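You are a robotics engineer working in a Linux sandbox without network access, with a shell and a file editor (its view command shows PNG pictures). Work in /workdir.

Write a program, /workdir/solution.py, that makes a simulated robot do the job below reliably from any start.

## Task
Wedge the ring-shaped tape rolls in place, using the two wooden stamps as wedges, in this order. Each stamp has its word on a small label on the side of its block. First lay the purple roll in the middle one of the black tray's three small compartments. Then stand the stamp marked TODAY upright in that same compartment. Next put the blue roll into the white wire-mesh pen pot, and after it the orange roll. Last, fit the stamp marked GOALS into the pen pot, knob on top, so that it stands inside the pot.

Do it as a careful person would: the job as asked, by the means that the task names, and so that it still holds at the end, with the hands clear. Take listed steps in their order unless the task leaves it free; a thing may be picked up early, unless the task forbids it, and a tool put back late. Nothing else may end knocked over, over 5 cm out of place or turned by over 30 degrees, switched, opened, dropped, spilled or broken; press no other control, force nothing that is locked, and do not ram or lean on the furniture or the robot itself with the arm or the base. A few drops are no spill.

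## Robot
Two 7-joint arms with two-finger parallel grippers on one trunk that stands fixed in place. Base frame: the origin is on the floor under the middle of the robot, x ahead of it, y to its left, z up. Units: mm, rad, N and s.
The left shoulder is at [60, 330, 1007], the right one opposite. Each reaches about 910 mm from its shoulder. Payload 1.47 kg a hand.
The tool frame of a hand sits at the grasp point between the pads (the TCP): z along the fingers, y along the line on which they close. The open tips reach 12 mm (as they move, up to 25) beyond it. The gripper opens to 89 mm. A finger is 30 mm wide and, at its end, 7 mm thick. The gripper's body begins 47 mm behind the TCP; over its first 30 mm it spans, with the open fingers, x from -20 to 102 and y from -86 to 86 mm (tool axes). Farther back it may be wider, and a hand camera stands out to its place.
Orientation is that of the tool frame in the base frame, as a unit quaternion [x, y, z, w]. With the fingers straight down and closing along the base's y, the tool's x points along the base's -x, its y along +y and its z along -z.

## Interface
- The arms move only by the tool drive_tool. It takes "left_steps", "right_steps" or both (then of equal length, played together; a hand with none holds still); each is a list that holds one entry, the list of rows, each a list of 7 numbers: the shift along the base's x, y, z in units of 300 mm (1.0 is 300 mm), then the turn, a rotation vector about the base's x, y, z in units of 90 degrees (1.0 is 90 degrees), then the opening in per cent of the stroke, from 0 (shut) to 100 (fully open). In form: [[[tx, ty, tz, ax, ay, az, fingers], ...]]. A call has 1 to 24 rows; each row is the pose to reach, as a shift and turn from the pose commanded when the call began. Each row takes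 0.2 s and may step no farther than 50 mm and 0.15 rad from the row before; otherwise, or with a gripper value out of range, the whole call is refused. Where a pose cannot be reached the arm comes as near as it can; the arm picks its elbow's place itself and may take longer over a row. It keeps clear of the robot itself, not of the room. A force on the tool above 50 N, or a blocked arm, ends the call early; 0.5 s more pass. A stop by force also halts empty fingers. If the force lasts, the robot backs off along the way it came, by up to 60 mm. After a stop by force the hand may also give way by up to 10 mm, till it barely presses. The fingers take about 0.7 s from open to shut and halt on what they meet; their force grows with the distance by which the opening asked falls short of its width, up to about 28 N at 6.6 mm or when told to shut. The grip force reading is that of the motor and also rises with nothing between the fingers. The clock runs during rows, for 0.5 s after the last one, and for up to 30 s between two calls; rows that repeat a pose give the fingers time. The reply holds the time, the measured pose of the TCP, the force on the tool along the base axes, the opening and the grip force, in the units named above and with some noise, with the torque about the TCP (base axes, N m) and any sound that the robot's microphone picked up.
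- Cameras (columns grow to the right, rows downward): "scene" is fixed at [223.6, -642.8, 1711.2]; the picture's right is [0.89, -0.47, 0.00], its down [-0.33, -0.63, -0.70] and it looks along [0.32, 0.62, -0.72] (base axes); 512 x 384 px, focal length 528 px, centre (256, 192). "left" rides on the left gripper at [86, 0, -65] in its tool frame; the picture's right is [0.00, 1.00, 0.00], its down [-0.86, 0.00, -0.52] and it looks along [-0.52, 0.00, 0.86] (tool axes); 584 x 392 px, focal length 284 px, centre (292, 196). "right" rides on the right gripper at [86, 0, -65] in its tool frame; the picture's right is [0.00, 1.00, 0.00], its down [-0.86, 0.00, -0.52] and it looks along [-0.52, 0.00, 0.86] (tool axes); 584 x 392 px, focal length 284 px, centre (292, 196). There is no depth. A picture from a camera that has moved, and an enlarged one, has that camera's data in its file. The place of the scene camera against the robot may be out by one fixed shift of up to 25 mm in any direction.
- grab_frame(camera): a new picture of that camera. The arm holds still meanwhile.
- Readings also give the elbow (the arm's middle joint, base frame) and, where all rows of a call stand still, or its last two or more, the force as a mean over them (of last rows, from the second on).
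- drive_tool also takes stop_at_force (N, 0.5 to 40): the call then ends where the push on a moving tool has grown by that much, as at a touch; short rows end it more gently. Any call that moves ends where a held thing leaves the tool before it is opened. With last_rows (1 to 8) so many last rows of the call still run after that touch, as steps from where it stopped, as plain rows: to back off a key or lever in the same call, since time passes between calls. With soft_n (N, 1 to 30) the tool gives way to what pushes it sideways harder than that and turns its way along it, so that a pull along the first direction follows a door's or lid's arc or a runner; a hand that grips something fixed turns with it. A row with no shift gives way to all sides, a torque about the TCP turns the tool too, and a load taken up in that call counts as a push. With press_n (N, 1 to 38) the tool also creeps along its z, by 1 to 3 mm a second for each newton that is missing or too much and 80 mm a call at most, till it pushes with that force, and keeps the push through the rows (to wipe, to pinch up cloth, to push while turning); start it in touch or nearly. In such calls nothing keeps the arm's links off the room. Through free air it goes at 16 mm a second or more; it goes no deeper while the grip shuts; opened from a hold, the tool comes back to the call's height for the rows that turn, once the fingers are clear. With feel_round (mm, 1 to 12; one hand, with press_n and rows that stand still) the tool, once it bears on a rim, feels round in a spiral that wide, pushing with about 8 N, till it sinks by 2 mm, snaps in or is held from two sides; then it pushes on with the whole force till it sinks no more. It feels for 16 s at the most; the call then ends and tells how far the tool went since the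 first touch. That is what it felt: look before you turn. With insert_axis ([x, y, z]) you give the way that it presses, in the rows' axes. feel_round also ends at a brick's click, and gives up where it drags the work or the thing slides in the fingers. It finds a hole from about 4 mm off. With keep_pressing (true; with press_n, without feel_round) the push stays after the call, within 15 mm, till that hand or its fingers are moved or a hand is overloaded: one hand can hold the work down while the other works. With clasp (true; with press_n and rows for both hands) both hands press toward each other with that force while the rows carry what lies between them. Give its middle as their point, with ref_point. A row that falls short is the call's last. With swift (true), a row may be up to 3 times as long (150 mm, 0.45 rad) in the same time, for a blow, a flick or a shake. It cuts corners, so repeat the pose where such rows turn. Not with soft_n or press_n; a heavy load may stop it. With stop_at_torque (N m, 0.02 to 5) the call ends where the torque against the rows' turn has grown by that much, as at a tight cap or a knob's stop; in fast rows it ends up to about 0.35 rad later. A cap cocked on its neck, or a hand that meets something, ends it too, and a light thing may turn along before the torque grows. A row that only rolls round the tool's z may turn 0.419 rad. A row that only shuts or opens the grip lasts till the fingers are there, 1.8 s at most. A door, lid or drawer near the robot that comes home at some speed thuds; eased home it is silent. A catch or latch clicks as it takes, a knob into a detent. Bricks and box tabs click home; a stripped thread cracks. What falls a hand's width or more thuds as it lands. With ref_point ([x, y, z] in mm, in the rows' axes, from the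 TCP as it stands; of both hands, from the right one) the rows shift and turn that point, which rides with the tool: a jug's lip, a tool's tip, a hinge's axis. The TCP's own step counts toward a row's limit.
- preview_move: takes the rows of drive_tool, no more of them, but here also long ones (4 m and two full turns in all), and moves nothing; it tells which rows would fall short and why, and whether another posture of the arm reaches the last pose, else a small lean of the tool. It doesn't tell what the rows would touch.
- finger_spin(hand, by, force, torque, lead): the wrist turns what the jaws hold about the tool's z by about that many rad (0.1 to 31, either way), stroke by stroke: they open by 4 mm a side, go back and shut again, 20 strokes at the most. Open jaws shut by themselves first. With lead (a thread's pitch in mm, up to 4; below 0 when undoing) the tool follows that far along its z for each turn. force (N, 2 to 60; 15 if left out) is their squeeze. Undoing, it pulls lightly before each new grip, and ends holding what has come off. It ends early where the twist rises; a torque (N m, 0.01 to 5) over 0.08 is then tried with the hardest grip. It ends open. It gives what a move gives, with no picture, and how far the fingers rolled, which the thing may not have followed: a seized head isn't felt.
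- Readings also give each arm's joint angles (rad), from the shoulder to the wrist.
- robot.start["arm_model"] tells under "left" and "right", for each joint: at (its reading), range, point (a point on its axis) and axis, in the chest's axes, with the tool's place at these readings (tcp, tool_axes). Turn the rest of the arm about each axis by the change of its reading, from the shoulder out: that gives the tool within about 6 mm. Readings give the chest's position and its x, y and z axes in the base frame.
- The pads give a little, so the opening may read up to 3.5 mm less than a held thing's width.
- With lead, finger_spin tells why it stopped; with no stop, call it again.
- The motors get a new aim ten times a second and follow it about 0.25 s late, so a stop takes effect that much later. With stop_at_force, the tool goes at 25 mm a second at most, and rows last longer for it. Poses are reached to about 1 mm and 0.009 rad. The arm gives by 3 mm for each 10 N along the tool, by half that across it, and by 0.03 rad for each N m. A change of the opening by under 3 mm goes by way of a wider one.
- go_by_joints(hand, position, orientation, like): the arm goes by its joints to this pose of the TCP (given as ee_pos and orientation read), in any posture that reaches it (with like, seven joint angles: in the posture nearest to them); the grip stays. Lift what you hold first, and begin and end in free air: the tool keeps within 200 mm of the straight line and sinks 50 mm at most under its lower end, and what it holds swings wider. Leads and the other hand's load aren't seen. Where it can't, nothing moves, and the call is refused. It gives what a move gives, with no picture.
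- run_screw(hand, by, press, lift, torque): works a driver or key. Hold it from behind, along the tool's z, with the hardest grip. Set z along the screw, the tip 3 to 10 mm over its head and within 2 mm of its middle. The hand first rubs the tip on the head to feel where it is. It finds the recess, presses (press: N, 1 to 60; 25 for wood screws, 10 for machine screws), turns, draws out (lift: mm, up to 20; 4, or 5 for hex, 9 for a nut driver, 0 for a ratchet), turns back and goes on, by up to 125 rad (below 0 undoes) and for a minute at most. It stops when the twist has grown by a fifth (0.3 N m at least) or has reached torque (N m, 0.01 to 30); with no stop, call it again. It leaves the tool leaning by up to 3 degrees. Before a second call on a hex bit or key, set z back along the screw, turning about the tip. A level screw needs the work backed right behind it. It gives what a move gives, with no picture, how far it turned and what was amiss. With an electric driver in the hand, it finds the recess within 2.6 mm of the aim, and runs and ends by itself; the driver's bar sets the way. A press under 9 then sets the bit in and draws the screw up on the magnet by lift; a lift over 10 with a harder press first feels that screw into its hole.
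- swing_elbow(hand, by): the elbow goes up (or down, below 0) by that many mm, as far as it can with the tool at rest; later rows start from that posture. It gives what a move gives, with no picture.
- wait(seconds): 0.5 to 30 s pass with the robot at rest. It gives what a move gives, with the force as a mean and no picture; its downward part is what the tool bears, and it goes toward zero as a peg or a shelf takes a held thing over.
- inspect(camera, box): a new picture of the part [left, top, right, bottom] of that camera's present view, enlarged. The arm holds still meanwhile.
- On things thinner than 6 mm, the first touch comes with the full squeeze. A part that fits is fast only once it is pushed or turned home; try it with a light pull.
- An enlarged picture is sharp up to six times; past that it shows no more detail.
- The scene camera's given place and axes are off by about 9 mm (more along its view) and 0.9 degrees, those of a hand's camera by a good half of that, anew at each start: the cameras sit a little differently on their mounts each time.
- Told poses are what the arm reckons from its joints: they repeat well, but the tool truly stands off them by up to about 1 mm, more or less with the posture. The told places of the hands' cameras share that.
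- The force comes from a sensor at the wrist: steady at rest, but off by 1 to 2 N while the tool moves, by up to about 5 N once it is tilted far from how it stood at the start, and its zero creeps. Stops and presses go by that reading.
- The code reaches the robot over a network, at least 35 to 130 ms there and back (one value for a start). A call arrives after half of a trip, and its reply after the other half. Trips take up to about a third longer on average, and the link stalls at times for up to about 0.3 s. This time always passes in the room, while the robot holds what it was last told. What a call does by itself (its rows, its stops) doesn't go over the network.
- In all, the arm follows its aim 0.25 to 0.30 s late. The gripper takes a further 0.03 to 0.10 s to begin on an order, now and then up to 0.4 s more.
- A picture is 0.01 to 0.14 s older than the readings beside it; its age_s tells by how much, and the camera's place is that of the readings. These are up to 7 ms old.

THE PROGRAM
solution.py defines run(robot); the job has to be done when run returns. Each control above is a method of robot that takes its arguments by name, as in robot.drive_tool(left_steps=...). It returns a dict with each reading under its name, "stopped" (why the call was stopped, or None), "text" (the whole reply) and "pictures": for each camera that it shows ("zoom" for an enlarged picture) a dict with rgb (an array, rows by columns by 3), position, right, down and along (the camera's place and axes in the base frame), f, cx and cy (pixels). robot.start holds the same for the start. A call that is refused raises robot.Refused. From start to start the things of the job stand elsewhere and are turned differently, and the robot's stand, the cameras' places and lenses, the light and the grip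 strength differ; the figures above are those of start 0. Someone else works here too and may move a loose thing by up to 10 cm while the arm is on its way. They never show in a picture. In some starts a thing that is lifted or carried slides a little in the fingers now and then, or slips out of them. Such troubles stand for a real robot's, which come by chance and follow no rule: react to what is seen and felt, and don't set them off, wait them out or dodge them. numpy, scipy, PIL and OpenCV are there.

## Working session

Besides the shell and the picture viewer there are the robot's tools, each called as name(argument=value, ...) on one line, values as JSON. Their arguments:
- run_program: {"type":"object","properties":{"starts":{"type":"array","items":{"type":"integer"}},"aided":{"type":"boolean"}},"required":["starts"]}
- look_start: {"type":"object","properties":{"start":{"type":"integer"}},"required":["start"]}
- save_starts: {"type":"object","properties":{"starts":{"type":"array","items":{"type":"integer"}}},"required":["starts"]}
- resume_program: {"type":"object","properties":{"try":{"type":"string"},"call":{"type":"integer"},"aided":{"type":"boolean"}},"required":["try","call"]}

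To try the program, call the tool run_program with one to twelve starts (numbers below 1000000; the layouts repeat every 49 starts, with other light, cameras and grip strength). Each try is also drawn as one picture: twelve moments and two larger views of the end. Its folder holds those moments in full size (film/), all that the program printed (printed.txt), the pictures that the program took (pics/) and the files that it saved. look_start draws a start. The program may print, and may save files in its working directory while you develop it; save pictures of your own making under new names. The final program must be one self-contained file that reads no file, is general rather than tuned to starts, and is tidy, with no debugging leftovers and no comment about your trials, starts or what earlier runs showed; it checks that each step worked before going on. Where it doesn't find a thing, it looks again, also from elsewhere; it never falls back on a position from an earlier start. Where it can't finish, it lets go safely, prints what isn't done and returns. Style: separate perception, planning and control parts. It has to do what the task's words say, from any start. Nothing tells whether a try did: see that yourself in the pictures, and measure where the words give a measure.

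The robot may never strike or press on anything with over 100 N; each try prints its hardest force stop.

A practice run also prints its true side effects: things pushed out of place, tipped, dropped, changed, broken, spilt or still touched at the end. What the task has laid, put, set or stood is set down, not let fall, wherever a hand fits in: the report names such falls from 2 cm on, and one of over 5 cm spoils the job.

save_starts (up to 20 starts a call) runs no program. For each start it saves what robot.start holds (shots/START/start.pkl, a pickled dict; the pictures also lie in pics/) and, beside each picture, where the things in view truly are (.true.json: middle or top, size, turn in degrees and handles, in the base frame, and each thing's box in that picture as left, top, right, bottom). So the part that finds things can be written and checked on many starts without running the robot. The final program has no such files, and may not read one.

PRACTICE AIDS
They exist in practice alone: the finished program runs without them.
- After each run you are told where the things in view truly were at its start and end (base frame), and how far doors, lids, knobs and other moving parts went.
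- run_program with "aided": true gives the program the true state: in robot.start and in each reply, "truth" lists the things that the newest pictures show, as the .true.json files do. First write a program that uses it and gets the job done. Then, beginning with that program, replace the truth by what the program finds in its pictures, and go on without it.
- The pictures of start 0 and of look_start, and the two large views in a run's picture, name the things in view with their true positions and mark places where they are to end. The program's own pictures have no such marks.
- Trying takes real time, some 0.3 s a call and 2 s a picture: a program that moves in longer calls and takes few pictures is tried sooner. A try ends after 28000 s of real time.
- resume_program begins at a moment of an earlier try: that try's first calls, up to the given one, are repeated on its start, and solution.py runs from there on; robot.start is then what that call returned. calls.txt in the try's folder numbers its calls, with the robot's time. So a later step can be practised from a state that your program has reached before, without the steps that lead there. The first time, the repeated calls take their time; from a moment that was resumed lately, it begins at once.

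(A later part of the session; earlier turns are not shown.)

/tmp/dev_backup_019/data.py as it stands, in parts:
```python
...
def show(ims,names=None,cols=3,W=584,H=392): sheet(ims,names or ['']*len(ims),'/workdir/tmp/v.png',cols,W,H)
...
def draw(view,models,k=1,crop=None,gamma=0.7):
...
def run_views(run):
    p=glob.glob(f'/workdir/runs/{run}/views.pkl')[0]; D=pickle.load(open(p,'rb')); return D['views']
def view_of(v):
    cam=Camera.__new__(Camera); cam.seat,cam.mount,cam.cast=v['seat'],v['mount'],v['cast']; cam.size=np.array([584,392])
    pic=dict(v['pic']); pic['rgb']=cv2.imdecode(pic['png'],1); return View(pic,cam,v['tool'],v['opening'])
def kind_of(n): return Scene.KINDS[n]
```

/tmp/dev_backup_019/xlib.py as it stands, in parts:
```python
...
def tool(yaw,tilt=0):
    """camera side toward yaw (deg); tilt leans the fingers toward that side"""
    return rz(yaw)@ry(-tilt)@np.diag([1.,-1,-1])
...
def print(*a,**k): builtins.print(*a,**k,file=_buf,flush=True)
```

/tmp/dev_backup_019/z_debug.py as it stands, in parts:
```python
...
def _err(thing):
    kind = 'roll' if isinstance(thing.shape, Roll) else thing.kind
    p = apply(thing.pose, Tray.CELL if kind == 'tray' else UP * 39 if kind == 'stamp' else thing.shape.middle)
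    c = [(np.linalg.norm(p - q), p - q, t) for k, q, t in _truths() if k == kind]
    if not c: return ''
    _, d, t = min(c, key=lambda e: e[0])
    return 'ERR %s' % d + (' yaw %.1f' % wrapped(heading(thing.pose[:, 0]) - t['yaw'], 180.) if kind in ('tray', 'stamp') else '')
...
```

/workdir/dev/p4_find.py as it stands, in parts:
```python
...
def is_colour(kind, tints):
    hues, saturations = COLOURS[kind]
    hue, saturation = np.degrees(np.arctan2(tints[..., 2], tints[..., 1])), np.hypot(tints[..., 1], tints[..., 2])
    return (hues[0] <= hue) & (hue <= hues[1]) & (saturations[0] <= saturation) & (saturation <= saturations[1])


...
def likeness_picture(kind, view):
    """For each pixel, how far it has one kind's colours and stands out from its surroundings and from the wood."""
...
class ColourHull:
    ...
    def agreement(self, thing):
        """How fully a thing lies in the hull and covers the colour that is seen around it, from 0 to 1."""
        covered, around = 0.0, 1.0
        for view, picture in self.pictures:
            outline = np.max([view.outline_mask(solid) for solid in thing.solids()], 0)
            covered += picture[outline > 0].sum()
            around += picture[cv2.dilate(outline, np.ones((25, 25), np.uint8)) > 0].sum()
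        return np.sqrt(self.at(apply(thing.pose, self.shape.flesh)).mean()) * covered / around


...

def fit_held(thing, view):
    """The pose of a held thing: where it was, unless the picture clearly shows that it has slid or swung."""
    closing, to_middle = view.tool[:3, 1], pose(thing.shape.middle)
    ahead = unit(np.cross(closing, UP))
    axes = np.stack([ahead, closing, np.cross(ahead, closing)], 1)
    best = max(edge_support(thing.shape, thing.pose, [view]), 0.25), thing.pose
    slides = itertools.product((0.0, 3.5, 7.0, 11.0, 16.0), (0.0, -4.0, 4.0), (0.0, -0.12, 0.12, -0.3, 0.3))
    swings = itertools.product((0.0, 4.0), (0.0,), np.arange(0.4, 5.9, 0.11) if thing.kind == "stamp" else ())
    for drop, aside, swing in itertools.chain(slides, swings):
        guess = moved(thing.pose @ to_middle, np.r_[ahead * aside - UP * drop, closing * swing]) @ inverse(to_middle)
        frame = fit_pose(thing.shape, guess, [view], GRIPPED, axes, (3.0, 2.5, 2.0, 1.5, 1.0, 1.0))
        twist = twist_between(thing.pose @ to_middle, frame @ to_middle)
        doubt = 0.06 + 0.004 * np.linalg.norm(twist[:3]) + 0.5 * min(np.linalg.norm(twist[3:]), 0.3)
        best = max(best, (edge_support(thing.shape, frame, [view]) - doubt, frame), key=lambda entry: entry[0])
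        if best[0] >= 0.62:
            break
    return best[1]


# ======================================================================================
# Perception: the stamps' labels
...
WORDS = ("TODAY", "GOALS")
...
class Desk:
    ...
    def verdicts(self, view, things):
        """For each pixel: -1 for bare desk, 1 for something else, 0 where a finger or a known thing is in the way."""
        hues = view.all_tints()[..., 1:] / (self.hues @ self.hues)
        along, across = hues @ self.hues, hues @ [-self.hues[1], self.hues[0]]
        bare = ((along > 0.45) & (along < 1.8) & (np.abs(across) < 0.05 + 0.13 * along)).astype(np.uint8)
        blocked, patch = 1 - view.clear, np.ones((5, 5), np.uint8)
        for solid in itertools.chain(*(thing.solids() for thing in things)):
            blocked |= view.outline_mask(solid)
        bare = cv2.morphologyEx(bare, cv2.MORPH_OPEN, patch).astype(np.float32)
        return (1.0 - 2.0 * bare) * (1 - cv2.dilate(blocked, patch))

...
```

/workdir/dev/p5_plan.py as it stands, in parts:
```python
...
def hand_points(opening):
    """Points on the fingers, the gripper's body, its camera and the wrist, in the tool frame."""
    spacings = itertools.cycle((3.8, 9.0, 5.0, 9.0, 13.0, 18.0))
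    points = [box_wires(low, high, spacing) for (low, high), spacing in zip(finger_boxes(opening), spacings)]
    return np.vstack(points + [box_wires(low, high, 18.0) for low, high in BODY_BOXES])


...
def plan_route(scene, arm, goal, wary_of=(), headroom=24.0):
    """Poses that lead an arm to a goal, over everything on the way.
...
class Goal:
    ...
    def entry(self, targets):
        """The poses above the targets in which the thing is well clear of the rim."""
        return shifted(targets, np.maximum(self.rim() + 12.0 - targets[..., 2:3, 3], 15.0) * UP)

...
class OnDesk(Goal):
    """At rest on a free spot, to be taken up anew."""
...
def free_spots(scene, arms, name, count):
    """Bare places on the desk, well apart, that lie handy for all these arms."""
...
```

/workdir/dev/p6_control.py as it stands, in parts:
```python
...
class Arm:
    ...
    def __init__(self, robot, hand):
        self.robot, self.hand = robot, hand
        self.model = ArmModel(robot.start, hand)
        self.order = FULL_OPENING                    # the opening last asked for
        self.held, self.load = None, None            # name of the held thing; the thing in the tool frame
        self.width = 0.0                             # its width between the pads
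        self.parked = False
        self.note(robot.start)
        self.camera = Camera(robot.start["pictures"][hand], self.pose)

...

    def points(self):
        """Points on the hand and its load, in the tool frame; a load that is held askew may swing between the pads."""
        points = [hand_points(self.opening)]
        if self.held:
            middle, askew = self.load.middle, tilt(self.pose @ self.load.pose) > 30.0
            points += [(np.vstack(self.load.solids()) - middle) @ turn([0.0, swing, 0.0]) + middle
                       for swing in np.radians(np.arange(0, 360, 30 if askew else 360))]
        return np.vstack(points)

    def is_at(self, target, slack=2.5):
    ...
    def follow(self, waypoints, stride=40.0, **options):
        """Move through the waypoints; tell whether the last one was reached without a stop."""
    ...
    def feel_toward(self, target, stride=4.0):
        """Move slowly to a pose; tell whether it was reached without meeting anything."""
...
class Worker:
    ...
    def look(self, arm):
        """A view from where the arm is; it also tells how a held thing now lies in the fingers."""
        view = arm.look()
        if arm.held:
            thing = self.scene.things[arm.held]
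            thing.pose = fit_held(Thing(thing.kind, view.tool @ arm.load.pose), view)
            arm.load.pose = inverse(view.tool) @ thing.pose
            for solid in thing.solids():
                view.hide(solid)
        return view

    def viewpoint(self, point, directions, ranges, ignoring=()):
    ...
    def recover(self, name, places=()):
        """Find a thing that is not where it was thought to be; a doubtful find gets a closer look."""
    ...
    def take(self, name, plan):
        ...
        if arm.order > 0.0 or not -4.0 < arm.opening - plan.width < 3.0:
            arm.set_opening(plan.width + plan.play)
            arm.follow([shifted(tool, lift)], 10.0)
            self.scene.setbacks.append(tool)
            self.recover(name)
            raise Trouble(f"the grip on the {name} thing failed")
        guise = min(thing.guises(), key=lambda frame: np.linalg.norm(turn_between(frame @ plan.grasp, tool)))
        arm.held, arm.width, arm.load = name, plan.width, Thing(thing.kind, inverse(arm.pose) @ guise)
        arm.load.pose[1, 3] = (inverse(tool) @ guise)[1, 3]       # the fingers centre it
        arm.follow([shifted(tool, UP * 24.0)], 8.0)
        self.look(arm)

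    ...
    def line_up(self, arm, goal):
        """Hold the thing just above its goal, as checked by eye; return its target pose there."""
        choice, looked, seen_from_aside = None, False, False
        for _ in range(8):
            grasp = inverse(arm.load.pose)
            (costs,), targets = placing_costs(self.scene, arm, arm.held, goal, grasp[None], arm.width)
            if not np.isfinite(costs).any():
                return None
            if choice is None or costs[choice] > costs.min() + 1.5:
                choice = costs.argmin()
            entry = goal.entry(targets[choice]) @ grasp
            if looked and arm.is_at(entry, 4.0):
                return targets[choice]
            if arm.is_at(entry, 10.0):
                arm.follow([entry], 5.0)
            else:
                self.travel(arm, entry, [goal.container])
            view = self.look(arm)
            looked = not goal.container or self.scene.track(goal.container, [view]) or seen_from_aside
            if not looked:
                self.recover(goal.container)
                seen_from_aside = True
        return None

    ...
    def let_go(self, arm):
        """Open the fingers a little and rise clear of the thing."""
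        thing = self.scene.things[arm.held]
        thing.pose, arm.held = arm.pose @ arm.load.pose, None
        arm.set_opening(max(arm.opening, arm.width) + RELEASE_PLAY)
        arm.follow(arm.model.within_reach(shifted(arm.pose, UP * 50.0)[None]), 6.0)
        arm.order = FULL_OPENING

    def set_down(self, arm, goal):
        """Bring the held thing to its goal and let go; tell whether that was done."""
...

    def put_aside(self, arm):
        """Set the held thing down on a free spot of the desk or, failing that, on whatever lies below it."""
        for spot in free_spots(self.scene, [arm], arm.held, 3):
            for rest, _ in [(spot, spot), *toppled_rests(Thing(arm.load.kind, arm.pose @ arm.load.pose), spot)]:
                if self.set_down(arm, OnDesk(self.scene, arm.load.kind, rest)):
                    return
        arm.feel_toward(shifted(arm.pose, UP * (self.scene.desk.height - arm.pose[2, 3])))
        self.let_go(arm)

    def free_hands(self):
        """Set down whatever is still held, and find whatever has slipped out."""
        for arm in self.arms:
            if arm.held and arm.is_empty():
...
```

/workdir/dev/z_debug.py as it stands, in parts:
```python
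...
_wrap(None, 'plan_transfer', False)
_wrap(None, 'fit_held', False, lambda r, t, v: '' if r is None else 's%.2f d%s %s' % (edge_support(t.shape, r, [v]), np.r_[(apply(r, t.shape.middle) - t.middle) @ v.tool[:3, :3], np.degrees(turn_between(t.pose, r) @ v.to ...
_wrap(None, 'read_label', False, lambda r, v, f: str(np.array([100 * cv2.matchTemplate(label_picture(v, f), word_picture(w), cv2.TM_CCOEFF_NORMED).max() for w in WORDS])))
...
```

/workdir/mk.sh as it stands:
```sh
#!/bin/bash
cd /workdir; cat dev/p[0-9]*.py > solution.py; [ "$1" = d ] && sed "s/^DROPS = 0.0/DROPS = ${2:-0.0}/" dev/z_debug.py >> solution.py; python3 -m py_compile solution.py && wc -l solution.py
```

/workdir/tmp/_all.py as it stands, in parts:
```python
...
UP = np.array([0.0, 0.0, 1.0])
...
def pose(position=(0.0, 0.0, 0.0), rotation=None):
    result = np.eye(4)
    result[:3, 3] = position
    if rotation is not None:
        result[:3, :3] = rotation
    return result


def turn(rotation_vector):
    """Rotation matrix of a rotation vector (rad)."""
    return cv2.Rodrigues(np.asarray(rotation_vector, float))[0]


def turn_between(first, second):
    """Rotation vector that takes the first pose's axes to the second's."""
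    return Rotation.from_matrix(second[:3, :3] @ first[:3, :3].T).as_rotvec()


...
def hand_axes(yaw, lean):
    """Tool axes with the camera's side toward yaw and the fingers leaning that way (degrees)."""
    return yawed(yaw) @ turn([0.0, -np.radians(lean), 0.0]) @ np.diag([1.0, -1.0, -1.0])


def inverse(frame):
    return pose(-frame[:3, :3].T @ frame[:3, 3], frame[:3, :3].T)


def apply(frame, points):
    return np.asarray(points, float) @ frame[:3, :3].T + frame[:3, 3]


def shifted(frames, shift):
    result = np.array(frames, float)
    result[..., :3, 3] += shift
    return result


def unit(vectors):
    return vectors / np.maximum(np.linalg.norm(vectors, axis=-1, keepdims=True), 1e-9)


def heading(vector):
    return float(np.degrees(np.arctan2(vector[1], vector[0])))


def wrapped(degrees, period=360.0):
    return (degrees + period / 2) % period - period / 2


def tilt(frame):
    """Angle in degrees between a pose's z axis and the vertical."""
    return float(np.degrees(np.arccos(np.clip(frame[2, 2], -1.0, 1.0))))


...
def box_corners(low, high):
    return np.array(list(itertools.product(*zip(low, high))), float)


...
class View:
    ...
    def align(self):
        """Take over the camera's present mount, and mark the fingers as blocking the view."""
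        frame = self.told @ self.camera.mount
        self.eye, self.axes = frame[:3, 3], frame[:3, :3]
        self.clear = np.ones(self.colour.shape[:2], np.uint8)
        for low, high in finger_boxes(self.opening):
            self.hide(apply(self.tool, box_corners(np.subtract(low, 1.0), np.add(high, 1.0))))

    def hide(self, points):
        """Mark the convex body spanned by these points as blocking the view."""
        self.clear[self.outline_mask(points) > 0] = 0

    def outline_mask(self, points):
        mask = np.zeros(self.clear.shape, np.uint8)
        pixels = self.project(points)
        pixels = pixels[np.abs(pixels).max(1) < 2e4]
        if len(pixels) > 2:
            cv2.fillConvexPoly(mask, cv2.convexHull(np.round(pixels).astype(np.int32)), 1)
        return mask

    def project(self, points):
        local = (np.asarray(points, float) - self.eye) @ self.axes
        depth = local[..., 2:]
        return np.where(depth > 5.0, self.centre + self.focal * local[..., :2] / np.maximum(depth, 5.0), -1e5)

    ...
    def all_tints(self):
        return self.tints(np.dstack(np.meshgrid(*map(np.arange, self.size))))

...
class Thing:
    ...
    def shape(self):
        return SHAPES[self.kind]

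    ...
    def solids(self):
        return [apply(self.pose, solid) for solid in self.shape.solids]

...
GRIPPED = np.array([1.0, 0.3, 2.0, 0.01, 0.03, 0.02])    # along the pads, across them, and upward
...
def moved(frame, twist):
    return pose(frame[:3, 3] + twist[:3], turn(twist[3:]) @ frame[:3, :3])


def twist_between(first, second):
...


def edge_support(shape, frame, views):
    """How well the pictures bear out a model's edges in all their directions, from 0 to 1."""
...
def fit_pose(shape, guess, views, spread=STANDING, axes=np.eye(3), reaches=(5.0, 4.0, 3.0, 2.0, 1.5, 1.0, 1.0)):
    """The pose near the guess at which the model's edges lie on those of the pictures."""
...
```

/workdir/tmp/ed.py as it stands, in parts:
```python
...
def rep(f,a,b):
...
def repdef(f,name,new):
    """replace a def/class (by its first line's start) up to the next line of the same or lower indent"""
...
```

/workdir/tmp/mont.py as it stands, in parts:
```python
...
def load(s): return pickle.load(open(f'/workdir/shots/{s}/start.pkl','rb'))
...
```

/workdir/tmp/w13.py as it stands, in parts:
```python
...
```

```bash
cd /workdir && grep -B6 -A14 "VIEW 97" runs/018_start6/log.txt | sed -E 's/ +/ /g; s/ q .*(STOP|$)/ \1/' | cut -c1-190; python3 - <<'EOF'
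import sys; sys.path.insert(0,'/workdir/dev')
from data import *
V=run_views('018_start6'); ims=[]
for k in (96,97,98):
    v=V[k]
    if not v['held']: continue
    w=view_of(v); th=Thing('stamp',v['tool']@v['load']); f=fit_held(th,w); ims.append(draw(w,[(th.shape,f)],2,(Thing('stamp',f).middle,584,500)))
show(ims,None,3,584,500)
EOF
```

```text
 559.5 c285 . drive r 4 [555.7 -444.1 848.4 y-64 l36 r-0] w 30.8 F [0.1, -1.5, -1.8] 
 559.5 c286 VIEW 96
 559.5 c286 = fit_held stamp[557.9 -448.4 773.5 y100.5 t0.1] V -> [557.9 -448.4 773.5 y100.5 t0.1] s0.78 d[0. 0. 0. 0. 0. 0.] ERR [-0.1 -0.5 -0.5] yaw -0.5 
 559.5 c286 > line_up right StampInPot
 565.4 c287 . drive r 23 [681.6 76.3 906.1 y20 l36 r0] w 30.8 F [-0.7, -0.3, -1.4] 
 568.4 c288 . drive r 8 [655.3 269.4 935.6 y45 l36 r0] w 30.4 F [-0.2, -0.2, -1.0] 
 568.4 c289 VIEW 97
 568.4 c289 = fit_held stamp[659.1 272.6 860.7 y-150.2 t0.4] V -> [657.3 270.8 857.9 y-149.7 t1.2] s0.42 d[-4.7 -0.1 0. 0.2 1.1 -0.5] ERR [ 1.5 1.4 -5.1] yaw -0.7 cpu 1.3
 568.4 c289 = track pot (V) -> True [659.0 272.7 749.3 y-0.0 t0.0] s0.70 ERR [-0. -0.3 -0.5] 
 568.4 c289 > put_aside right
 568.4 c289 > line_up right OnDesk
 573.1 c290 . drive r 11 [538.8 70.6 853.7 y-0 l35 r-1] w 30.4 F [0.0, -0.6, -1.3] 
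 573.1 c291 VIEW 98
 573.1 c291 = fit_held stamp[539.5 71.2 776.0 y165.1 t0.3] V -> [538.2 71.1 780.6 y165.2 t3.3] s0.78 d[-1.5 0.1 -6.5 0.1 3.4 -0.2] ERR [-1. -0.2 -0.5] yaw 0.2 
 574.5 c292 . drive r 2 [544.6 70.2 849.5 y-0 l32 r-0] w 30.4 F [-0.3, -0.6, -1.2] 
 574.5 c293 VIEW 99
 574.5 c293 = fit_held stamp[540.2 70.2 776.5 y164.9 t0.3] V -> [540.2 70.2 776.5 y164.9 t0.3] s0.75 d[0. 0. 0. 0. 0. 0.] ERR [-1. 0.2 -0.5] yaw -0.1 
 574.5 c293 < line_up -> [540.0 70.0 749.3 y165.0 t0.0] 
 574.5 c293 > lower right OnDesk [540.0 70.0 749.3 y165.0 t0.0]
 576.0 c294 . drive r 3 f [545.4 69.8 843.6 y-1 l31 r-0] w 30.4 F [-0.3, -0.5, -1.1] 
 577.1 c295 . drive r 2 f [544.5 69.3 839.8 y0 l31 r-0] w 30.4 F [-0.2, -0.4, -1.2] 
```

View /workdir/tmp/v.png

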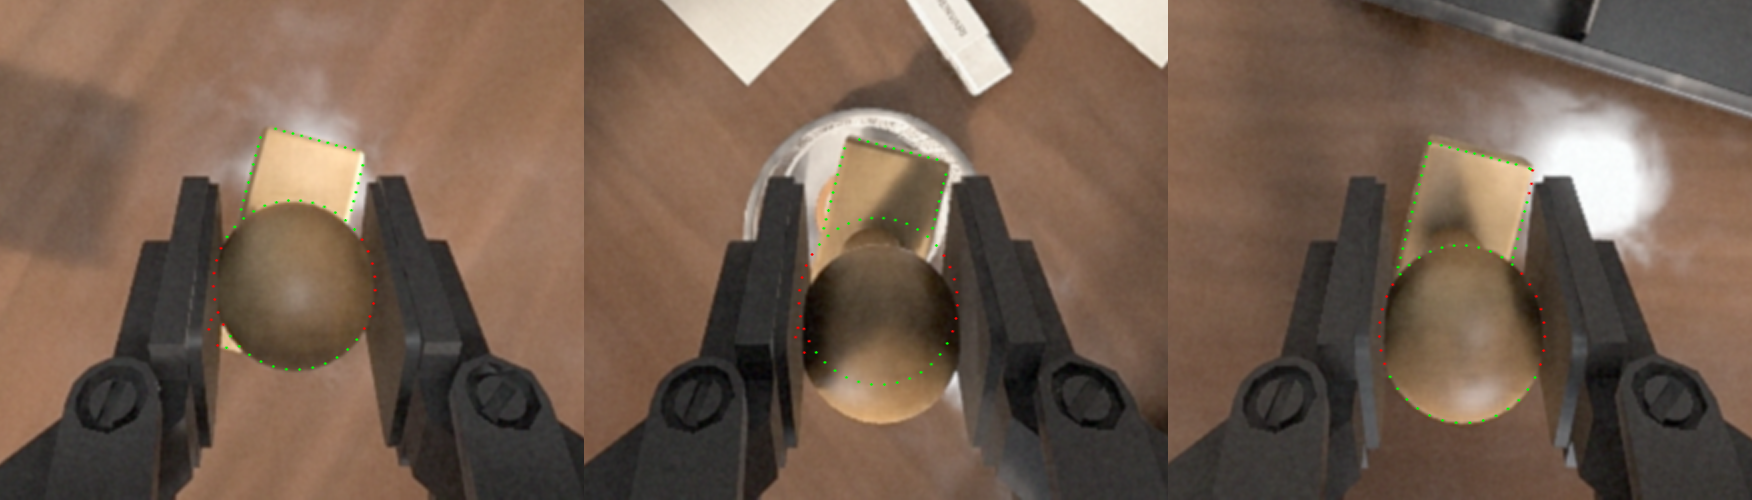

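```bash
cd /workdir/tmp && cat > e43.py <<'EOF'
from ed import *
repdef('p4','def fit_held','''
def fit_held(thing, view):
    """The pose of a held thing: where it was, unless the picture clearly shows that it has slid or swung."""
    closing, to_middle = view.tool[:3, 1], pose(thing.shape.middle)
    ahead = unit(np.cross(closing, UP))
    axes = np.stack([ahead, closing, np.cross(ahead, closing)], 1)
    best = max(edge_support(thing.shape, thing.pose, [view]), 0.25), thing.pose
    changes = list(itertools.product(range(-12, 17, 4), range(-12, 13, 4), (0.0, -0.13, 0.13, -0.3, 0.3)))
    if thing.kind == "stamp":
        changes += itertools.product((0, 4), (0,), wrapped(np.arange(0.4, 5.9, 0.11), 2 * np.pi))
    for drop, aside, swing in sorted(changes, key=lambda change: np.linalg.norm(np.multiply(change, (1, 1, 60)))):
        guess = moved(thing.pose @ to_middle, np.r_[ahead * aside - UP * drop, closing * swing]) @ inverse(to_middle)
        frame = fit_pose(thing.shape, guess, [view], GRIPPED, axes, (3.0, 2.5, 2.0, 1.5, 1.0, 1.0))
        twist, support = twist_between(thing.pose @ to_middle, frame @ to_middle), edge_support(thing.shape, frame, [view])
        doubt = 0.06 + 0.004 * np.linalg.norm(twist[:3]) + 0.5 * min(np.linalg.norm(twist[3:]), 0.3)
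        best = max(best, (support - doubt, frame), key=lambda entry: entry[0])
        if best[0] >= 0.62 or support >= 0.75:
            break
    return best[1]
''')
rep('p6','''        self.width = 0.0                             # its width between the pads
''','''        self.width = 0.0                             # its width between the pads
        self.steady = self.sure = True               # whether it was taken upright; whether its pose is borne out
''')
repdef('p6','def points','''
    def points(self):
        """Points on the hand and its load, in the tool frame; an unsteady load may swing between the pads."""
        points = [hand_points(self.opening)]
        if self.held:
            points += [(np.vstack(self.load.solids()) - self.load.middle) @ turn([0.0, swing, 0.0]) + self.load.middle
                       for swing in np.radians(np.arange(0, 360, 360 if self.steady and self.sure else 30))]
        return np.vstack(points)
''')
rep('p6','''            arm.load.pose = inverse(view.tool) @ thing.pose
''','''            arm.load.pose = inverse(view.tool) @ thing.pose
            arm.sure = edge_support(thing.shape, thing.pose, [view]) > 0.44
''')
rep('p6','''        arm.load.pose[1, 3] = (inverse(tool) @ guise)[1, 3]       # the fingers centre it
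''','''        arm.load.pose[1, 3] = (inverse(tool) @ guise)[1, 3]       # the fingers centre it
        arm.steady = tilt(guise) < 30.0
''')
rep('p6','''            if not np.isfinite(costs).any():
                return None
            if choice''','''            if not (arm.sure and np.isfinite(costs).any()):
                return None
            if choice''')
repdef('p6','def put_aside','''
    def put_aside(self, arm):
        """Set the held thing down on a free spot: upright if that can be done, else by touch just as it hangs."""
        name, spots = arm.held, free_spots(self.scene, [arm], arm.held, 3)
        if not any(self.set_down(arm, OnDesk(self.scene, arm.load.kind, spot)) for spot in spots):
            for spot in spots[:1]:
                axes = hand_axes(heading(spot[:3, 3] - arm.model.shoulder), 10.0)
                arm.follow(plan_route(self.scene, arm, pose(spot[:3, 3] + UP * 110.0, axes)))
            arm.feel_toward(shifted(arm.pose, UP * (self.scene.desk.height - arm.pose[2, 3])))
            self.let_go(arm)
            self.recover(name)
''')
EOF
python3 e43.py; cd ..; python3 tmp/w13.py 019_start16 019_start19 019_start21 019_start22 018_start12 018_start16 018_start6 013_start2 013_start4 013_start5
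```

```text
018_start6 69 0.32>0.78 ang 26 tilt 146 3.1s
018_start6 76 0.62>0.83 ang 11 tilt 11 0.1s
```

```bash
cd /workdir && grep -B10 -A22 "VIEW 69" runs/018_start6/log.txt | sed -E 's/ +/ /g; s/ q .*(STOP|$)/ \1/' | cut -c1-200; python3 - <<'EOF'
import sys; sys.path.insert(0,'/workdir/dev')
from data import *
V=run_views('018_start6'); ims=[]
for k in (68,69,70,71):
    v=V[k]
    print([t for t in v['truth'] if 'stamp' in t['name']])
    w=view_of(v)
    if not v['held']: ims.append(draw(w,[]));continue
    th=Thing('stamp',v['tool']@v['load']); f=fit_held(th,w); ims.append(draw(w,[(th.shape,f)]))
show(ims,None,2)
EOF
```

```text
 357.3 c176 VIEW 67
 357.3 c176 = search TODAY (V,V,V) ([ 489.1 -532.3],[ 849.1 -172.3]) 0.55 -> True [719.3 -317.6 794.8 y9 l1 r61] s0.56 ERR [ 0.6 -3.1 10.8] yaw 0.3 cpu 3.0
 357.3 c176 = plan_transfer S (left,right) TODAY StampInCell -> T(15.0 right [730.1 -376.0 779.0 y-80 l-9 r-1] OnDesk) cpu 4.2
 357.3 c176 > take right TODAY [730.1 -376.0 779.0 y-80 l-9 r-1]
 368.6 c177 . drive r 16 [729.5 -376.0 834.2 y-80 l-9 r-1] w 46.0 F [-0.2, -0.3, -0.2] 
 368.6 c178 VIEW 68
 368.6 c178 = track TODAY (V) -> True [719.2 -317.4 794.8 y9 l1 r61] s0.45 ERR [ 0.4 -2.8 10.8] yaw 0.1 
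 371.8 c179 . drive r 12 f [730.0 -375.8 779.6 y-80 l-9 r-1] w 46.0 F [-0.7, -0.3, -0.2] 
 373.1 c180 . drive r 2 [730.1 -375.8 779.5 y-80 l-9 r-1] w 30.8 F [-0.6, -0.4, -0.2] 
 374.3 c181 . drive r 3 [729.9 -375.7 802.8 y-80 l-9 r-1] w 30.8 F [-0.4, -0.6, -0.7] 
 374.3 c182 VIEW 69
 374.3 c182 = fit_held stamp[719.3 -317.2 818.1 y9 l1 r61] V -> [718.1 -307.7 799.5 y8 l2 r71] s0.74 d[-3.6 0.2 9.1 -0.2 10.6 0.4] ERR [-1.6 6.9 9. ] yaw -0.3 
 374.3 c182 > line_up right OnDesk
 380.8 c183 . drive r 23 [618.1 -208.0 814.4 y2 l-0 r-0] w 30.8 F [-0.1, -0.8, -1.3] 
 386.0 c184 . drive r 23 [507.0 -55.4 848.4 y87 l9 r0] w 30.8 F [-0.5, -0.3, -0.7] 
 387.2 c185 . drive r 2 [499.0 -50.4 816.4 y91 l9 r0] w 30.8 F [-0.7, 0.0, -0.4] 
 387.2 c186 VIEW 70
 387.2 c186 = fit_held stamp[499.8 -114.7 791.2 y-179.5 t90.0] V -> [499.8 -114.7 791.2 y-179.5 t90.0] s0.75 d[0. 0. 0. 0. 0. 0.] ERR [ 0.5 -8.7 6.2] yaw 0.5 
 387.2 c186 < line_up -> [500.0 -115.0 764.5 y180.0 t90.0] 
 387.2 c186 > lower right OnDesk [500.0 -115.0 764.5 y180.0 t90.0]
 388.6 c187 . drive r 2 f [499.7 -49.8 814.5 y91 l9 r-0] w 30.8 F [-0.7, -0.2, -0.9] 
 390.0 c188 . drive r 2 f [499.9 -50.5 813.2 y91 l9 r-0] w 30.8 F [-0.4, 0.1, 0.0] 
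 390.8 c189 . drive r 1 [499.7 -50.7 816.2 y91 l9 r-0] w 30.8 F [-0.3, -0.7, -0.9] 
 390.8 c189 < lower -> False 
 390.8 c189 > line_up right OnDesk
 391.7 c190 . drive r 1 [499.6 -50.9 817.3 y90 l9 r0] w 30.8 F [-0.4, -0.5, -1.1] 
 391.7 c191 VIEW 71
 391.7 c191 = fit_held stamp[499.6 -115.2 792.1 y179.6 t90.0] V -> [499.5 -114.5 799.7 y179.6 t96.8] s0.75 d[ 0.3 -0. -0.3 -0. -6.8 0. ] ERR [-0.2 -7.8 8.1] yaw -0.4 
 394.2 c192 . drive r 4 [500.4 -55.1 816.5 y91 l16 r-0] w 30.8 F [-0.6, 0.0, -0.3] 
 394.2 c193 VIEW 72
 394.2 c193 = fit_held stamp[500.5 -116.3 791.6 y-180.0 t90.2] V -> [500.5 -116.3 791.6 y-180.0 t90.2] s0.73 d[0. 0. 0. 0. 0. 0.] ERR [-0.5 -8.3 6.5] yaw 0.0 
 394.2 c193 < line_up -> [500.0 -115.0 764.5 y180.0 t90.0] 
 394.2 c193 > lower right OnDesk [500.0 -115.0 764.5 y180.0 t90.0]
[{'name': 'rubber stamp', 'centre': [725.0, -348.0, 765.0], 'size': [62.0, 31.0, 78.0], 'yaw': -170.0, 'tilt': 90, 'foot_top_z': [749.0, 781.0], 'handles': [[729.0, -370.0, 765.0]]}, {'name': 'rubber stamp', 'centre': [558.0, -449.0, 789.0], 'size': [62.0, 31.0, 78.0], 'yaw': -79.0, 'tilt': 0, 'foot_top_z': [750.0, 828.0], 'handles': [[558.0, -449.0, 811.0]]}]
[{'name': 'rubber stamp', 'centre': [726.0, -351.0, 778.0], 'size': [62.0, 31.0, 78.0], 'yaw': -170.0, 'tilt': 68, 'foot_top_z': [748.0, 807.0], 'handles': [[729.0, -371.0, 786.0]]}, {'name': 'rubber stamp', 'centre': [558.0, -449.0, 789.0], 'size': [62.0, 31.0, 78.0], 'yaw': -79.0, 'tilt': 0, 'foot_top_z': [750.0, 828.0], 'handles': [[558.0, -449.0, 811.0]]}]
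[{'name': 'rubber stamp', 'centre': [499.0, -67.0, 785.0], 'size': [62.0, 31.0, 78.0], 'yaw': 0.0, 'tilt': 51, 'foot_top_z': [748.0, 822.0], 'handles': [[499.0, -50.0, 799.0]]}, {'name': 'rubber stamp', 'centre': [558.0, -449.0, 789.0], 'size': [62.0, 31.0, 78.0], 'yaw': -79.0, 'tilt': 0, 'foot_top_z': [750.0, 828.0], 'handles': [[558.0, -449.0, 811.0]]}]
[{'name': 'rubber stamp', 'centre': [500.0, -68.0, 787.0], 'size': [62.0, 31.0, 78.0], 'yaw': 0.0, 'tilt': 55, 'foot_top_z': [752.0, 823.0], 'handles': [[500.0, -50.0, 800.0]]}, {'name': 'rubber stamp', 'centre': [558.0, -449.0, 789.0], 'size': [62.0, 31.0, 78.0], 'yaw': -79.0, 'tilt': 0, 'foot_top_z': [750.0, 828.0], 'handles': [[558.0, -449.0, 811.0]]}]
```

View /workdir/tmp/v.png

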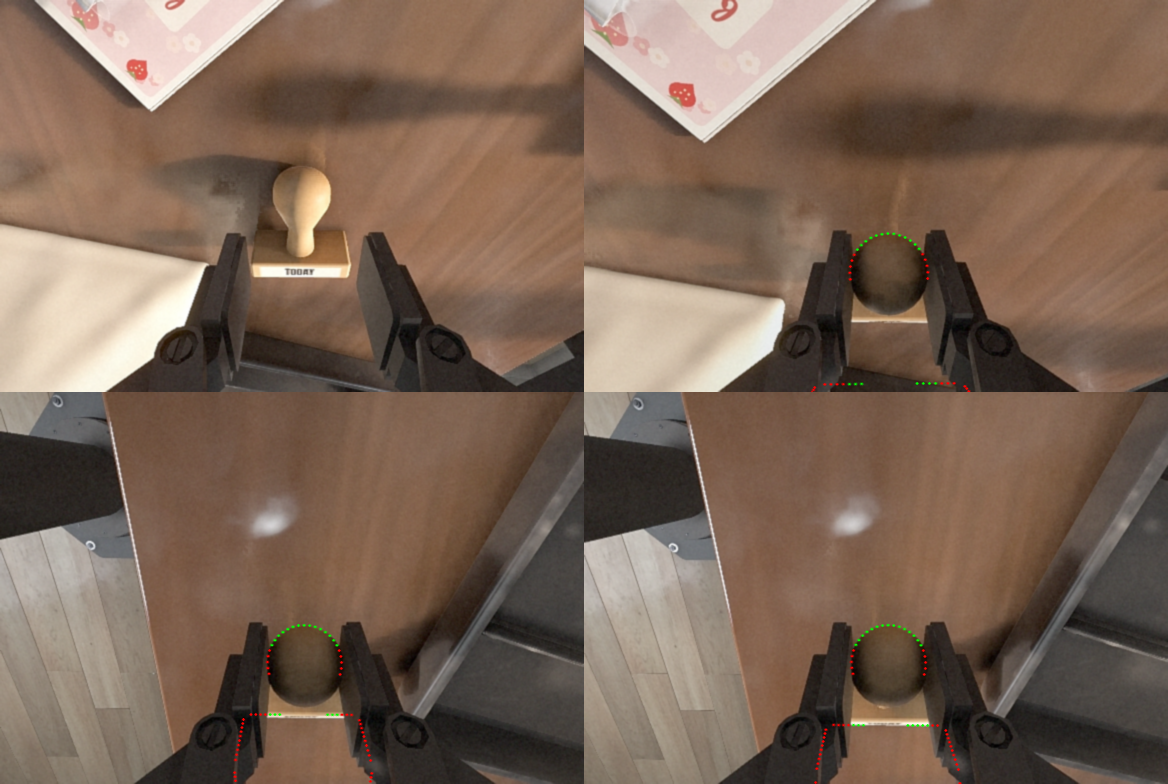

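```bash
cd /workdir && cat > tmp/w14.py <<'EOF'
import sys; sys.path.insert(0,'/workdir/dev'); sys.path.insert(0,'/workdir/tmp')
from data import *
def cover(th,w,P):
    m=(np.max([w.outline_mask(s) for s in th.solids()],0)*w.clear)>0
    return P[m].mean()
def tr(v,th):
    c=apply(th.pose,UP*39); L=[t for t in v['truth'] if t['name']=='rubber stamp' and 'centre' in t]
    t=min(L,key=lambda t:np.linalg.norm(t['centre']-c)); return t['tilt'],np.linalg.norm(t['centre']-c)
R=[]
for p in sorted(glob.glob('/workdir/runs/01[3-9]*/views.pkl')):
  run=p.split('/')[-2]; V=run_views(run)
  for k,v in enumerate(V):
    if v['held'] in WORDS and v['truth'] and not (run=='019_start12' and k>33):
        w=view_of(v); th=Thing('stamp',v['tool']@v['load']); P=likeness_picture('stamp',w)
        P2=is_colour('stamp',w.all_tints())*1.0
        try: t,e=tr(v,th)
        except Exception: continue
        R.append((cover(th,w,P),cover(th,w,P2),edge_support(th.shape,th.pose,[w]),tilt(th.pose),t,e,run,k))
for r in sorted(R):
    if r[0]<0.6 or r[3]>20 or r[5]>3: print('%.2f %.2f s%.2f tilt %.0f true %.0f err %.1f'%r[:6],*r[6:])
print(len(R),np.percentile([r[0] for r in R if r[5]<3],[0,5,50]),np.percentile([r[1] for r in R if r[5]<3],[0,5,50]))
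EOF
python3 tmp/w14.py
```

```text
0.20 0.42 s0.75 tilt 90 true 51 err 10.7 018_start6 70
0.25 0.48 s0.58 tilt 90 true 55 err 9.7 018_start6 71
0.25 0.49 s0.73 tilt 90 true 50 err 10.5 018_start6 72
0.30 0.47 s0.25 tilt 118 true 25 err 3.2 019_start12 31
0.33 0.90 s0.82 tilt 108 true 108 err 0.9 019_start19 70
0.33 0.50 s0.27 tilt 118 true 25 err 3.1 019_start12 30
0.34 0.84 s0.48 tilt 110 true 109 err 1.1 019_start19 73
0.39 0.45 s0.32 tilt 119 true 68 err 21.1 018_start6 69
0.39 0.77 s0.24 tilt 0 true 1 err 8.6 018_start6 101
0.39 0.68 s0.69 tilt 1 true 1 err 1.4 013_start5 19
0.40 0.55 s0.33 tilt 117 true 28 err 2.9 019_start12 33
0.42 0.59 s0.36 tilt 118 true 29 err 2.6 019_start12 32
0.44 0.82 s0.81 tilt 0 true 2 err 4.1 013_start10 37
0.45 0.91 s0.71 tilt 0 true 0 err 0.6 019_start19 32
0.45 0.88 s0.64 tilt 0 true 1 err 1.2 013_start10 40
0.46 0.80 s0.76 tilt 0 true 0 err 1.4 013_start10 35
0.47 0.69 s0.58 tilt 100 true 89 err 3.6 018_start6 75
0.47 0.82 s0.30 tilt 0 true 0 err 5.0 013_start10 36
0.48 0.89 s0.68 tilt 0 true 0 err 1.0 013_start14 23
0.49 0.87 s0.63 tilt 0 true 1 err 1.6 018_start17 57
0.50 0.78 s0.87 tilt 1 true 1 err 0.7 019_start18 26
0.50 0.88 s0.75 tilt 90 true 90 err 1.0 019_start22 59
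0.50 0.89 s0.67 tilt 1 true 1 err 1.2 019_start22 65
0.51 0.85 s0.64 tilt 0 true 2 err 0.7 019_start19 80
0.51 0.89 s0.80 tilt 0 true 0 err 1.4 013_start12 32
0.52 0.98 s0.67 tilt 1 true 0 err 0.8 013_start10 23
0.52 0.87 s0.65 tilt 0 true 0 err 0.4 013_start10 41
0.53 0.91 s0.73 tilt 1 true 1 err 1.6 013_start8 21
0.53 0.87 s0.70 tilt 0 true 0 err 1.2 013_start15 32
0.54 0.85 s0.79 tilt 0 true 0 err 0.7 013_start11 23
0.54 0.74 s0.24 tilt 0 true 2 err 5.8 013_start14 44
0.54 0.77 s0.52 tilt 0 true 0 err 1.0 013_start14 43
0.54 0.89 s0.74 tilt 1 true 1 err 1.0 018_start17 28
0.55 0.88 s0.74 tilt 0 true 1 err 0.5 013_start15 31
0.55 0.84 s0.73 tilt 1 true 1 err 0.8 019_start19 79
0.56 0.88 s0.81 tilt 0 true 0 err 0.6 013_start11 31
0.56 0.89 s0.65 tilt 0 true 0 err 0.7 018_start17 62
0.56 0.92 s0.80 tilt 108 true 108 err 0.9 019_start19 69
0.57 0.95 s0.41 tilt 0 true 3 err 2.5 013_start8 34
0.57 0.79 s0.62 tilt 0 true 1 err 1.4 013_start14 45
0.57 0.86 s0.83 tilt 0 true 1 err 0.7 019_start18 27
0.58 0.89 s0.74 tilt 0 true 1 err 0.8 013_start11 43
0.58 0.91 s0.80 tilt 1 true 0 err 1.0 013_start13 23
0.59 0.93 s0.81 tilt 0 true 1 err 0.8 013_start7 21
0.59 0.95 s0.68 tilt 0 true 0 err 1.2 013_start8 35
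0.59 0.92 s0.66 tilt 0 true 1 err 2.0 018_start6 102
0.59 0.96 s0.72 tilt 1 true 1 err 1.5 019_start19 64
0.61 0.89 s0.36 tilt 0 true 0 err 3.1 013_start11 44
0.62 0.89 s0.31 tilt 0 true 7 err 5.9 018_start6 97
0.64 0.86 s0.74 tilt 109 true 108 err 1.4 018_start6 61
0.67 0.90 s0.22 tilt 0 true 5 err 4.3 013_start14 40
0.68 0.90 s0.35 tilt 0 true 0 err 4.3 018_start17 39
0.73 0.80 s0.76 tilt 108 true 108 err 1.3 019_start16 35
0.74 0.50 s0.71 tilt 119 true 118 err 3.7 019_start22 28
0.76 0.74 s0.62 tilt 0 true 11 err 3.7 018_start6 76
0.78 0.90 s0.50 tilt 64 true 65 err 3.6 019_start21 29
0.80 0.50 s0.76 tilt 119 true 117 err 3.9 019_start22 27
0.80 0.95 s0.71 tilt 89 true 90 err 0.3 019_start22 35
0.82 0.05 s0.54 tilt 132 true 131 err 1.1 019_start19 40
0.82 0.79 s0.75 tilt 108 true 108 err 0.9 019_start16 34
0.82 0.05 s0.52 tilt 132 true 131 err 1.3 019_start19 41
0.82 0.97 s0.40 tilt 0 true 6 err 5.6 018_start6 98
0.84 0.54 s0.55 tilt 118 true 118 err 1.0 019_start22 25
0.84 0.92 s0.57 tilt 90 true 89 err 0.2 019_start16 42
0.88 0.15 s0.39 tilt 118 true 117 err 1.1 019_start12 29
0.90 0.91 s0.70 tilt 90 true 90 err 1.5 019_start19 48
0.92 0.95 s0.49 tilt 0 true 4 err 4.0 013_start6 25
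127 [0.33 0.45 0.66] [0.05 0.61 0.91]
```

```bash
cd /workdir/tmp && cat > e44.py <<'EOF'
from ed import *
repdef('p4','def fit_held','''
def fit_held(thing, view):
    """The pose of a held thing and how sure it is: as it was, unless the picture shows that it has slid or swung."""
    closing, to_middle, tints = view.tool[:3, 1], pose(thing.shape.middle), view.all_tints()
    ahead, wood = unit(np.cross(closing, UP)), is_colour("stamp", tints) | is_colour("rubber", tints)
    axes = np.stack([ahead, closing, np.cross(ahead, closing)], 1)

    def rated(frame):
        sureness, twist = edge_support(thing.shape, frame, [view]), twist_between(thing.pose @ to_middle, frame @ to_middle)
        if thing.kind == "stamp":
            covered = view.silhouette(Thing(thing.kind, frame)) * view.clear > 0
            sureness *= min(wood[covered].sum() / (0.68 * covered.sum() + 1.0), 1.0) ** 2
        doubt = 0.06 + 0.004 * np.linalg.norm(twist[:3]) + 0.5 * min(np.linalg.norm(twist[3:]), 0.3)
        return max(sureness, 0.25) if frame is thing.pose else sureness - doubt, frame, sureness

    best = rated(thing.pose)
    changes = list(itertools.product(range(-12, 17, 4), range(-12, 13, 4), (0.0, -0.13, 0.13, -0.3, 0.3)))
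    if thing.kind == "stamp":
        changes += itertools.product((0, 4), (0,), wrapped(np.arange(0.4, 5.9, 0.11), 2 * np.pi))
    for drop, aside, swing in sorted(changes, key=lambda change: np.linalg.norm(np.multiply(change, (1, 1, 60)))):
        guess = moved(thing.pose @ to_middle, np.r_[ahead * aside - UP * drop, closing * swing]) @ inverse(to_middle)
        frame = fit_pose(thing.shape, guess, [view], GRIPPED, axes, (3.0, 2.5, 2.0, 1.5, 1.0, 1.0))
        best = max(best, rated(frame), key=lambda entry: entry[0])
        if best[0] >= 0.62 or best[2] >= 0.75:
            break
    return best[1:]
''')
rep('p1','''    def project(self, points):''','''    def silhouette(self, thing):
        return np.max([self.outline_mask(solid) for solid in thing.solids()], 0)

    def project(self, points):''')
rep('p4','''np.max([view.outline_mask(solid) for solid in thing.solids()], 0)''','view.silhouette(thing)')
rep('p4','''        for solid in itertools.chain(*(thing.solids() for thing in things)):
            blocked |= view.outline_mask(solid)
''','''        for thing in things:
            blocked |= view.silhouette(thing)
''')
repdef('p1','def hide','')
rep('p1','''            self.hide(apply(self.tool, box_corners(np.subtract(low, 1.0), np.add(high, 1.0))))
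''','''            self.clear[self.outline_mask(apply(self.tool, box_corners(np.subtract(low, 1.0), np.add(high, 1.0)))) > 0] = 0
''')
rep('p1','''    def outline_mask(self, points):
''','''    def outline_mask(self, points):
        """The pixels that the convex body spanned by these points covers."""
''')
rep('p6','''            thing.pose = fit_held(Thing(thing.kind, view.tool @ arm.load.pose), view)
            arm.load.pose = inverse(view.tool) @ thing.pose
            arm.sure = edge_support(thing.shape, thing.pose, [view]) > 0.44
            for solid in thing.solids():
                view.hide(solid)
''','''            thing.pose, sureness = fit_held(Thing(thing.kind, view.tool @ arm.load.pose), view)
            arm.load.pose, arm.sure = inverse(view.tool) @ thing.pose, sureness > 0.44
            view.clear[view.silhouette(thing) > 0] = 0
''')
rep('z_','''lambda r, t, v: '' if r is None else 's%.2f d%s %s' % (edge_support(t.shape, r, [v]), np.r_[(apply(r, t.shape.middle) - t.middle) @ v.tool[:3, :3], np.degrees(turn_between(t.pose, r) @ v.tool[:3, :3])], _err(Thing(t.kind, r))))''',
'''lambda r, t, v: 's%.2f d%s %s' % (r[1], np.r_[(apply(r[0], t.shape.middle) - t.middle) @ v.tool[:3, :3], np.degrees(turn_between(t.pose, r[0]) @ v.tool[:3, :3])], _err(Thing(t.kind, r[0]))))''')
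EOF
python3 e44.py; cd ..; grep -n "\.hide" dev/*.py; cat > tmp/w14.py <<'EOF'
import sys; sys.path.insert(0,'/workdir/dev'); sys.path.insert(0,'/workdir/tmp')
from data import *
def tr(v,th):
    st=th.kind=='stamp'; c=apply(th.pose,UP*39) if st else th.middle; L=[t for t in v['truth'] if t['name']==('rubber stamp' if st else 'washi tape roll') and 'centre' in t]
    t=min(L,key=lambda t:np.linalg.norm(t['centre']-c)); return t.get('tilt',0),np.linalg.norm(t['centre']-c)
R=[]
for p in sorted(glob.glob('/workdir/runs/01[3-9]*/views.pkl'))[int(sys.argv[1])::2]:
  run=p.split('/')[-2]; V=run_views(run)
  for k,v in enumerate(V):
    if v['held'] and v['truth'] and not (run=='019_start12' and k>33):
        w=view_of(v); th=Thing(kind_of(v['held']),v['tool']@v['load']); t0=time.time(); th.pose,s=fit_held(th,w)
        try: t,e=tr(v,th)
        except Exception: continue
        R.append((s,tilt(th.pose),t,e,time.time()-t0,run,k,th.kind))
for r in sorted(R):
    if r[0]<0.6 or abs(r[1]-r[2])>3 or r[3]>2.5: print('s%.2f tilt %.0f true %.0f err %.1f %.1fs'%r[:5],*r[5:])
print(len(R))
EOF
(OMP_NUM_THREADS=1 python3 tmp/w14.py 0 > tmp/o0.txt &  OMP_NUM_THREADS=1 python3 tmp/w14.py 1 > tmp/o1.txt; wait); cat tmp/o0.txt tmp/o1.txt
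```

```text
s0.12 tilt 118 true 25 err 3.2 5.7s 019_start12 31 stamp
s0.15 tilt 118 true 25 err 3.1 5.8s 019_start12 30 stamp
s0.22 tilt 117 true 28 err 2.9 5.4s 019_start12 33 stamp
s0.27 tilt 118 true 29 err 2.6 6.2s 019_start12 32 stamp
s0.58 tilt 120 true 117 err 1.4 6.4s 019_start12 29 stamp
s0.76 tilt 0 true 180 err 0.6 0.0s 019_start18 21 purple
s0.81 tilt 0 true 2 err 4.1 0.0s 013_start10 37 stamp
s0.84 tilt 0 true 180 err 1.0 0.0s 019_start18 20 purple
114
s0.52 tilt 132 true 131 err 1.3 5.3s 019_start19 41 stamp
s0.54 tilt 132 true 131 err 1.1 5.3s 019_start19 40 stamp
s0.58 tilt 100 true 89 err 3.6 5.0s 018_start6 75 stamp
s0.71 tilt 119 true 118 err 3.7 0.0s 019_start22 28 stamp
s0.72 tilt 2 true 1 err 2.6 4.5s 018_start6 101 stamp
s0.73 tilt 1 true 4 err 4.1 0.1s 013_start6 25 stamp
s0.73 tilt 0 true 4 err 4.7 0.0s 019_start16 60 orange
s0.74 tilt 0 true 4 err 1.9 0.0s 013_start6 26 stamp
s0.74 tilt 0 true 180 err 1.0 0.0s 018_start6 23 purple
s0.76 tilt 119 true 117 err 3.9 0.0s 019_start22 27 stamp
s0.79 tilt 0 true 178 err 0.3 0.0s 019_start16 21 purple
s0.80 tilt 119 true 118 err 2.8 0.0s 019_start22 25 stamp
s0.81 tilt 50 true 50 err 2.7 3.6s 018_start6 72 stamp
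s0.82 tilt 0 true 180 err 1.3 0.0s 019_start16 20 purple
s0.82 tilt 55 true 55 err 3.0 3.6s 018_start6 71 stamp
s0.83 tilt 0 true 180 err 0.3 0.0s 018_start16 18 purple
s0.84 tilt 0 true 1 err 2.7 0.0s 018_start6 77 stamp
s0.85 tilt 0 true 180 err 0.4 0.0s 018_start16 19 purple
s0.85 tilt 51 true 51 err 2.6 3.7s 018_start6 70 stamp
s0.86 tilt 48 true 133 err 2.2 0.0s 018_start6 18 purple
s0.88 tilt 1 true 180 err 0.6 0.0s 018_start6 24 purple
141
```

```bash
cd /workdir && ./mk.sh d 0.6
```

```text
2276 solution.py
```

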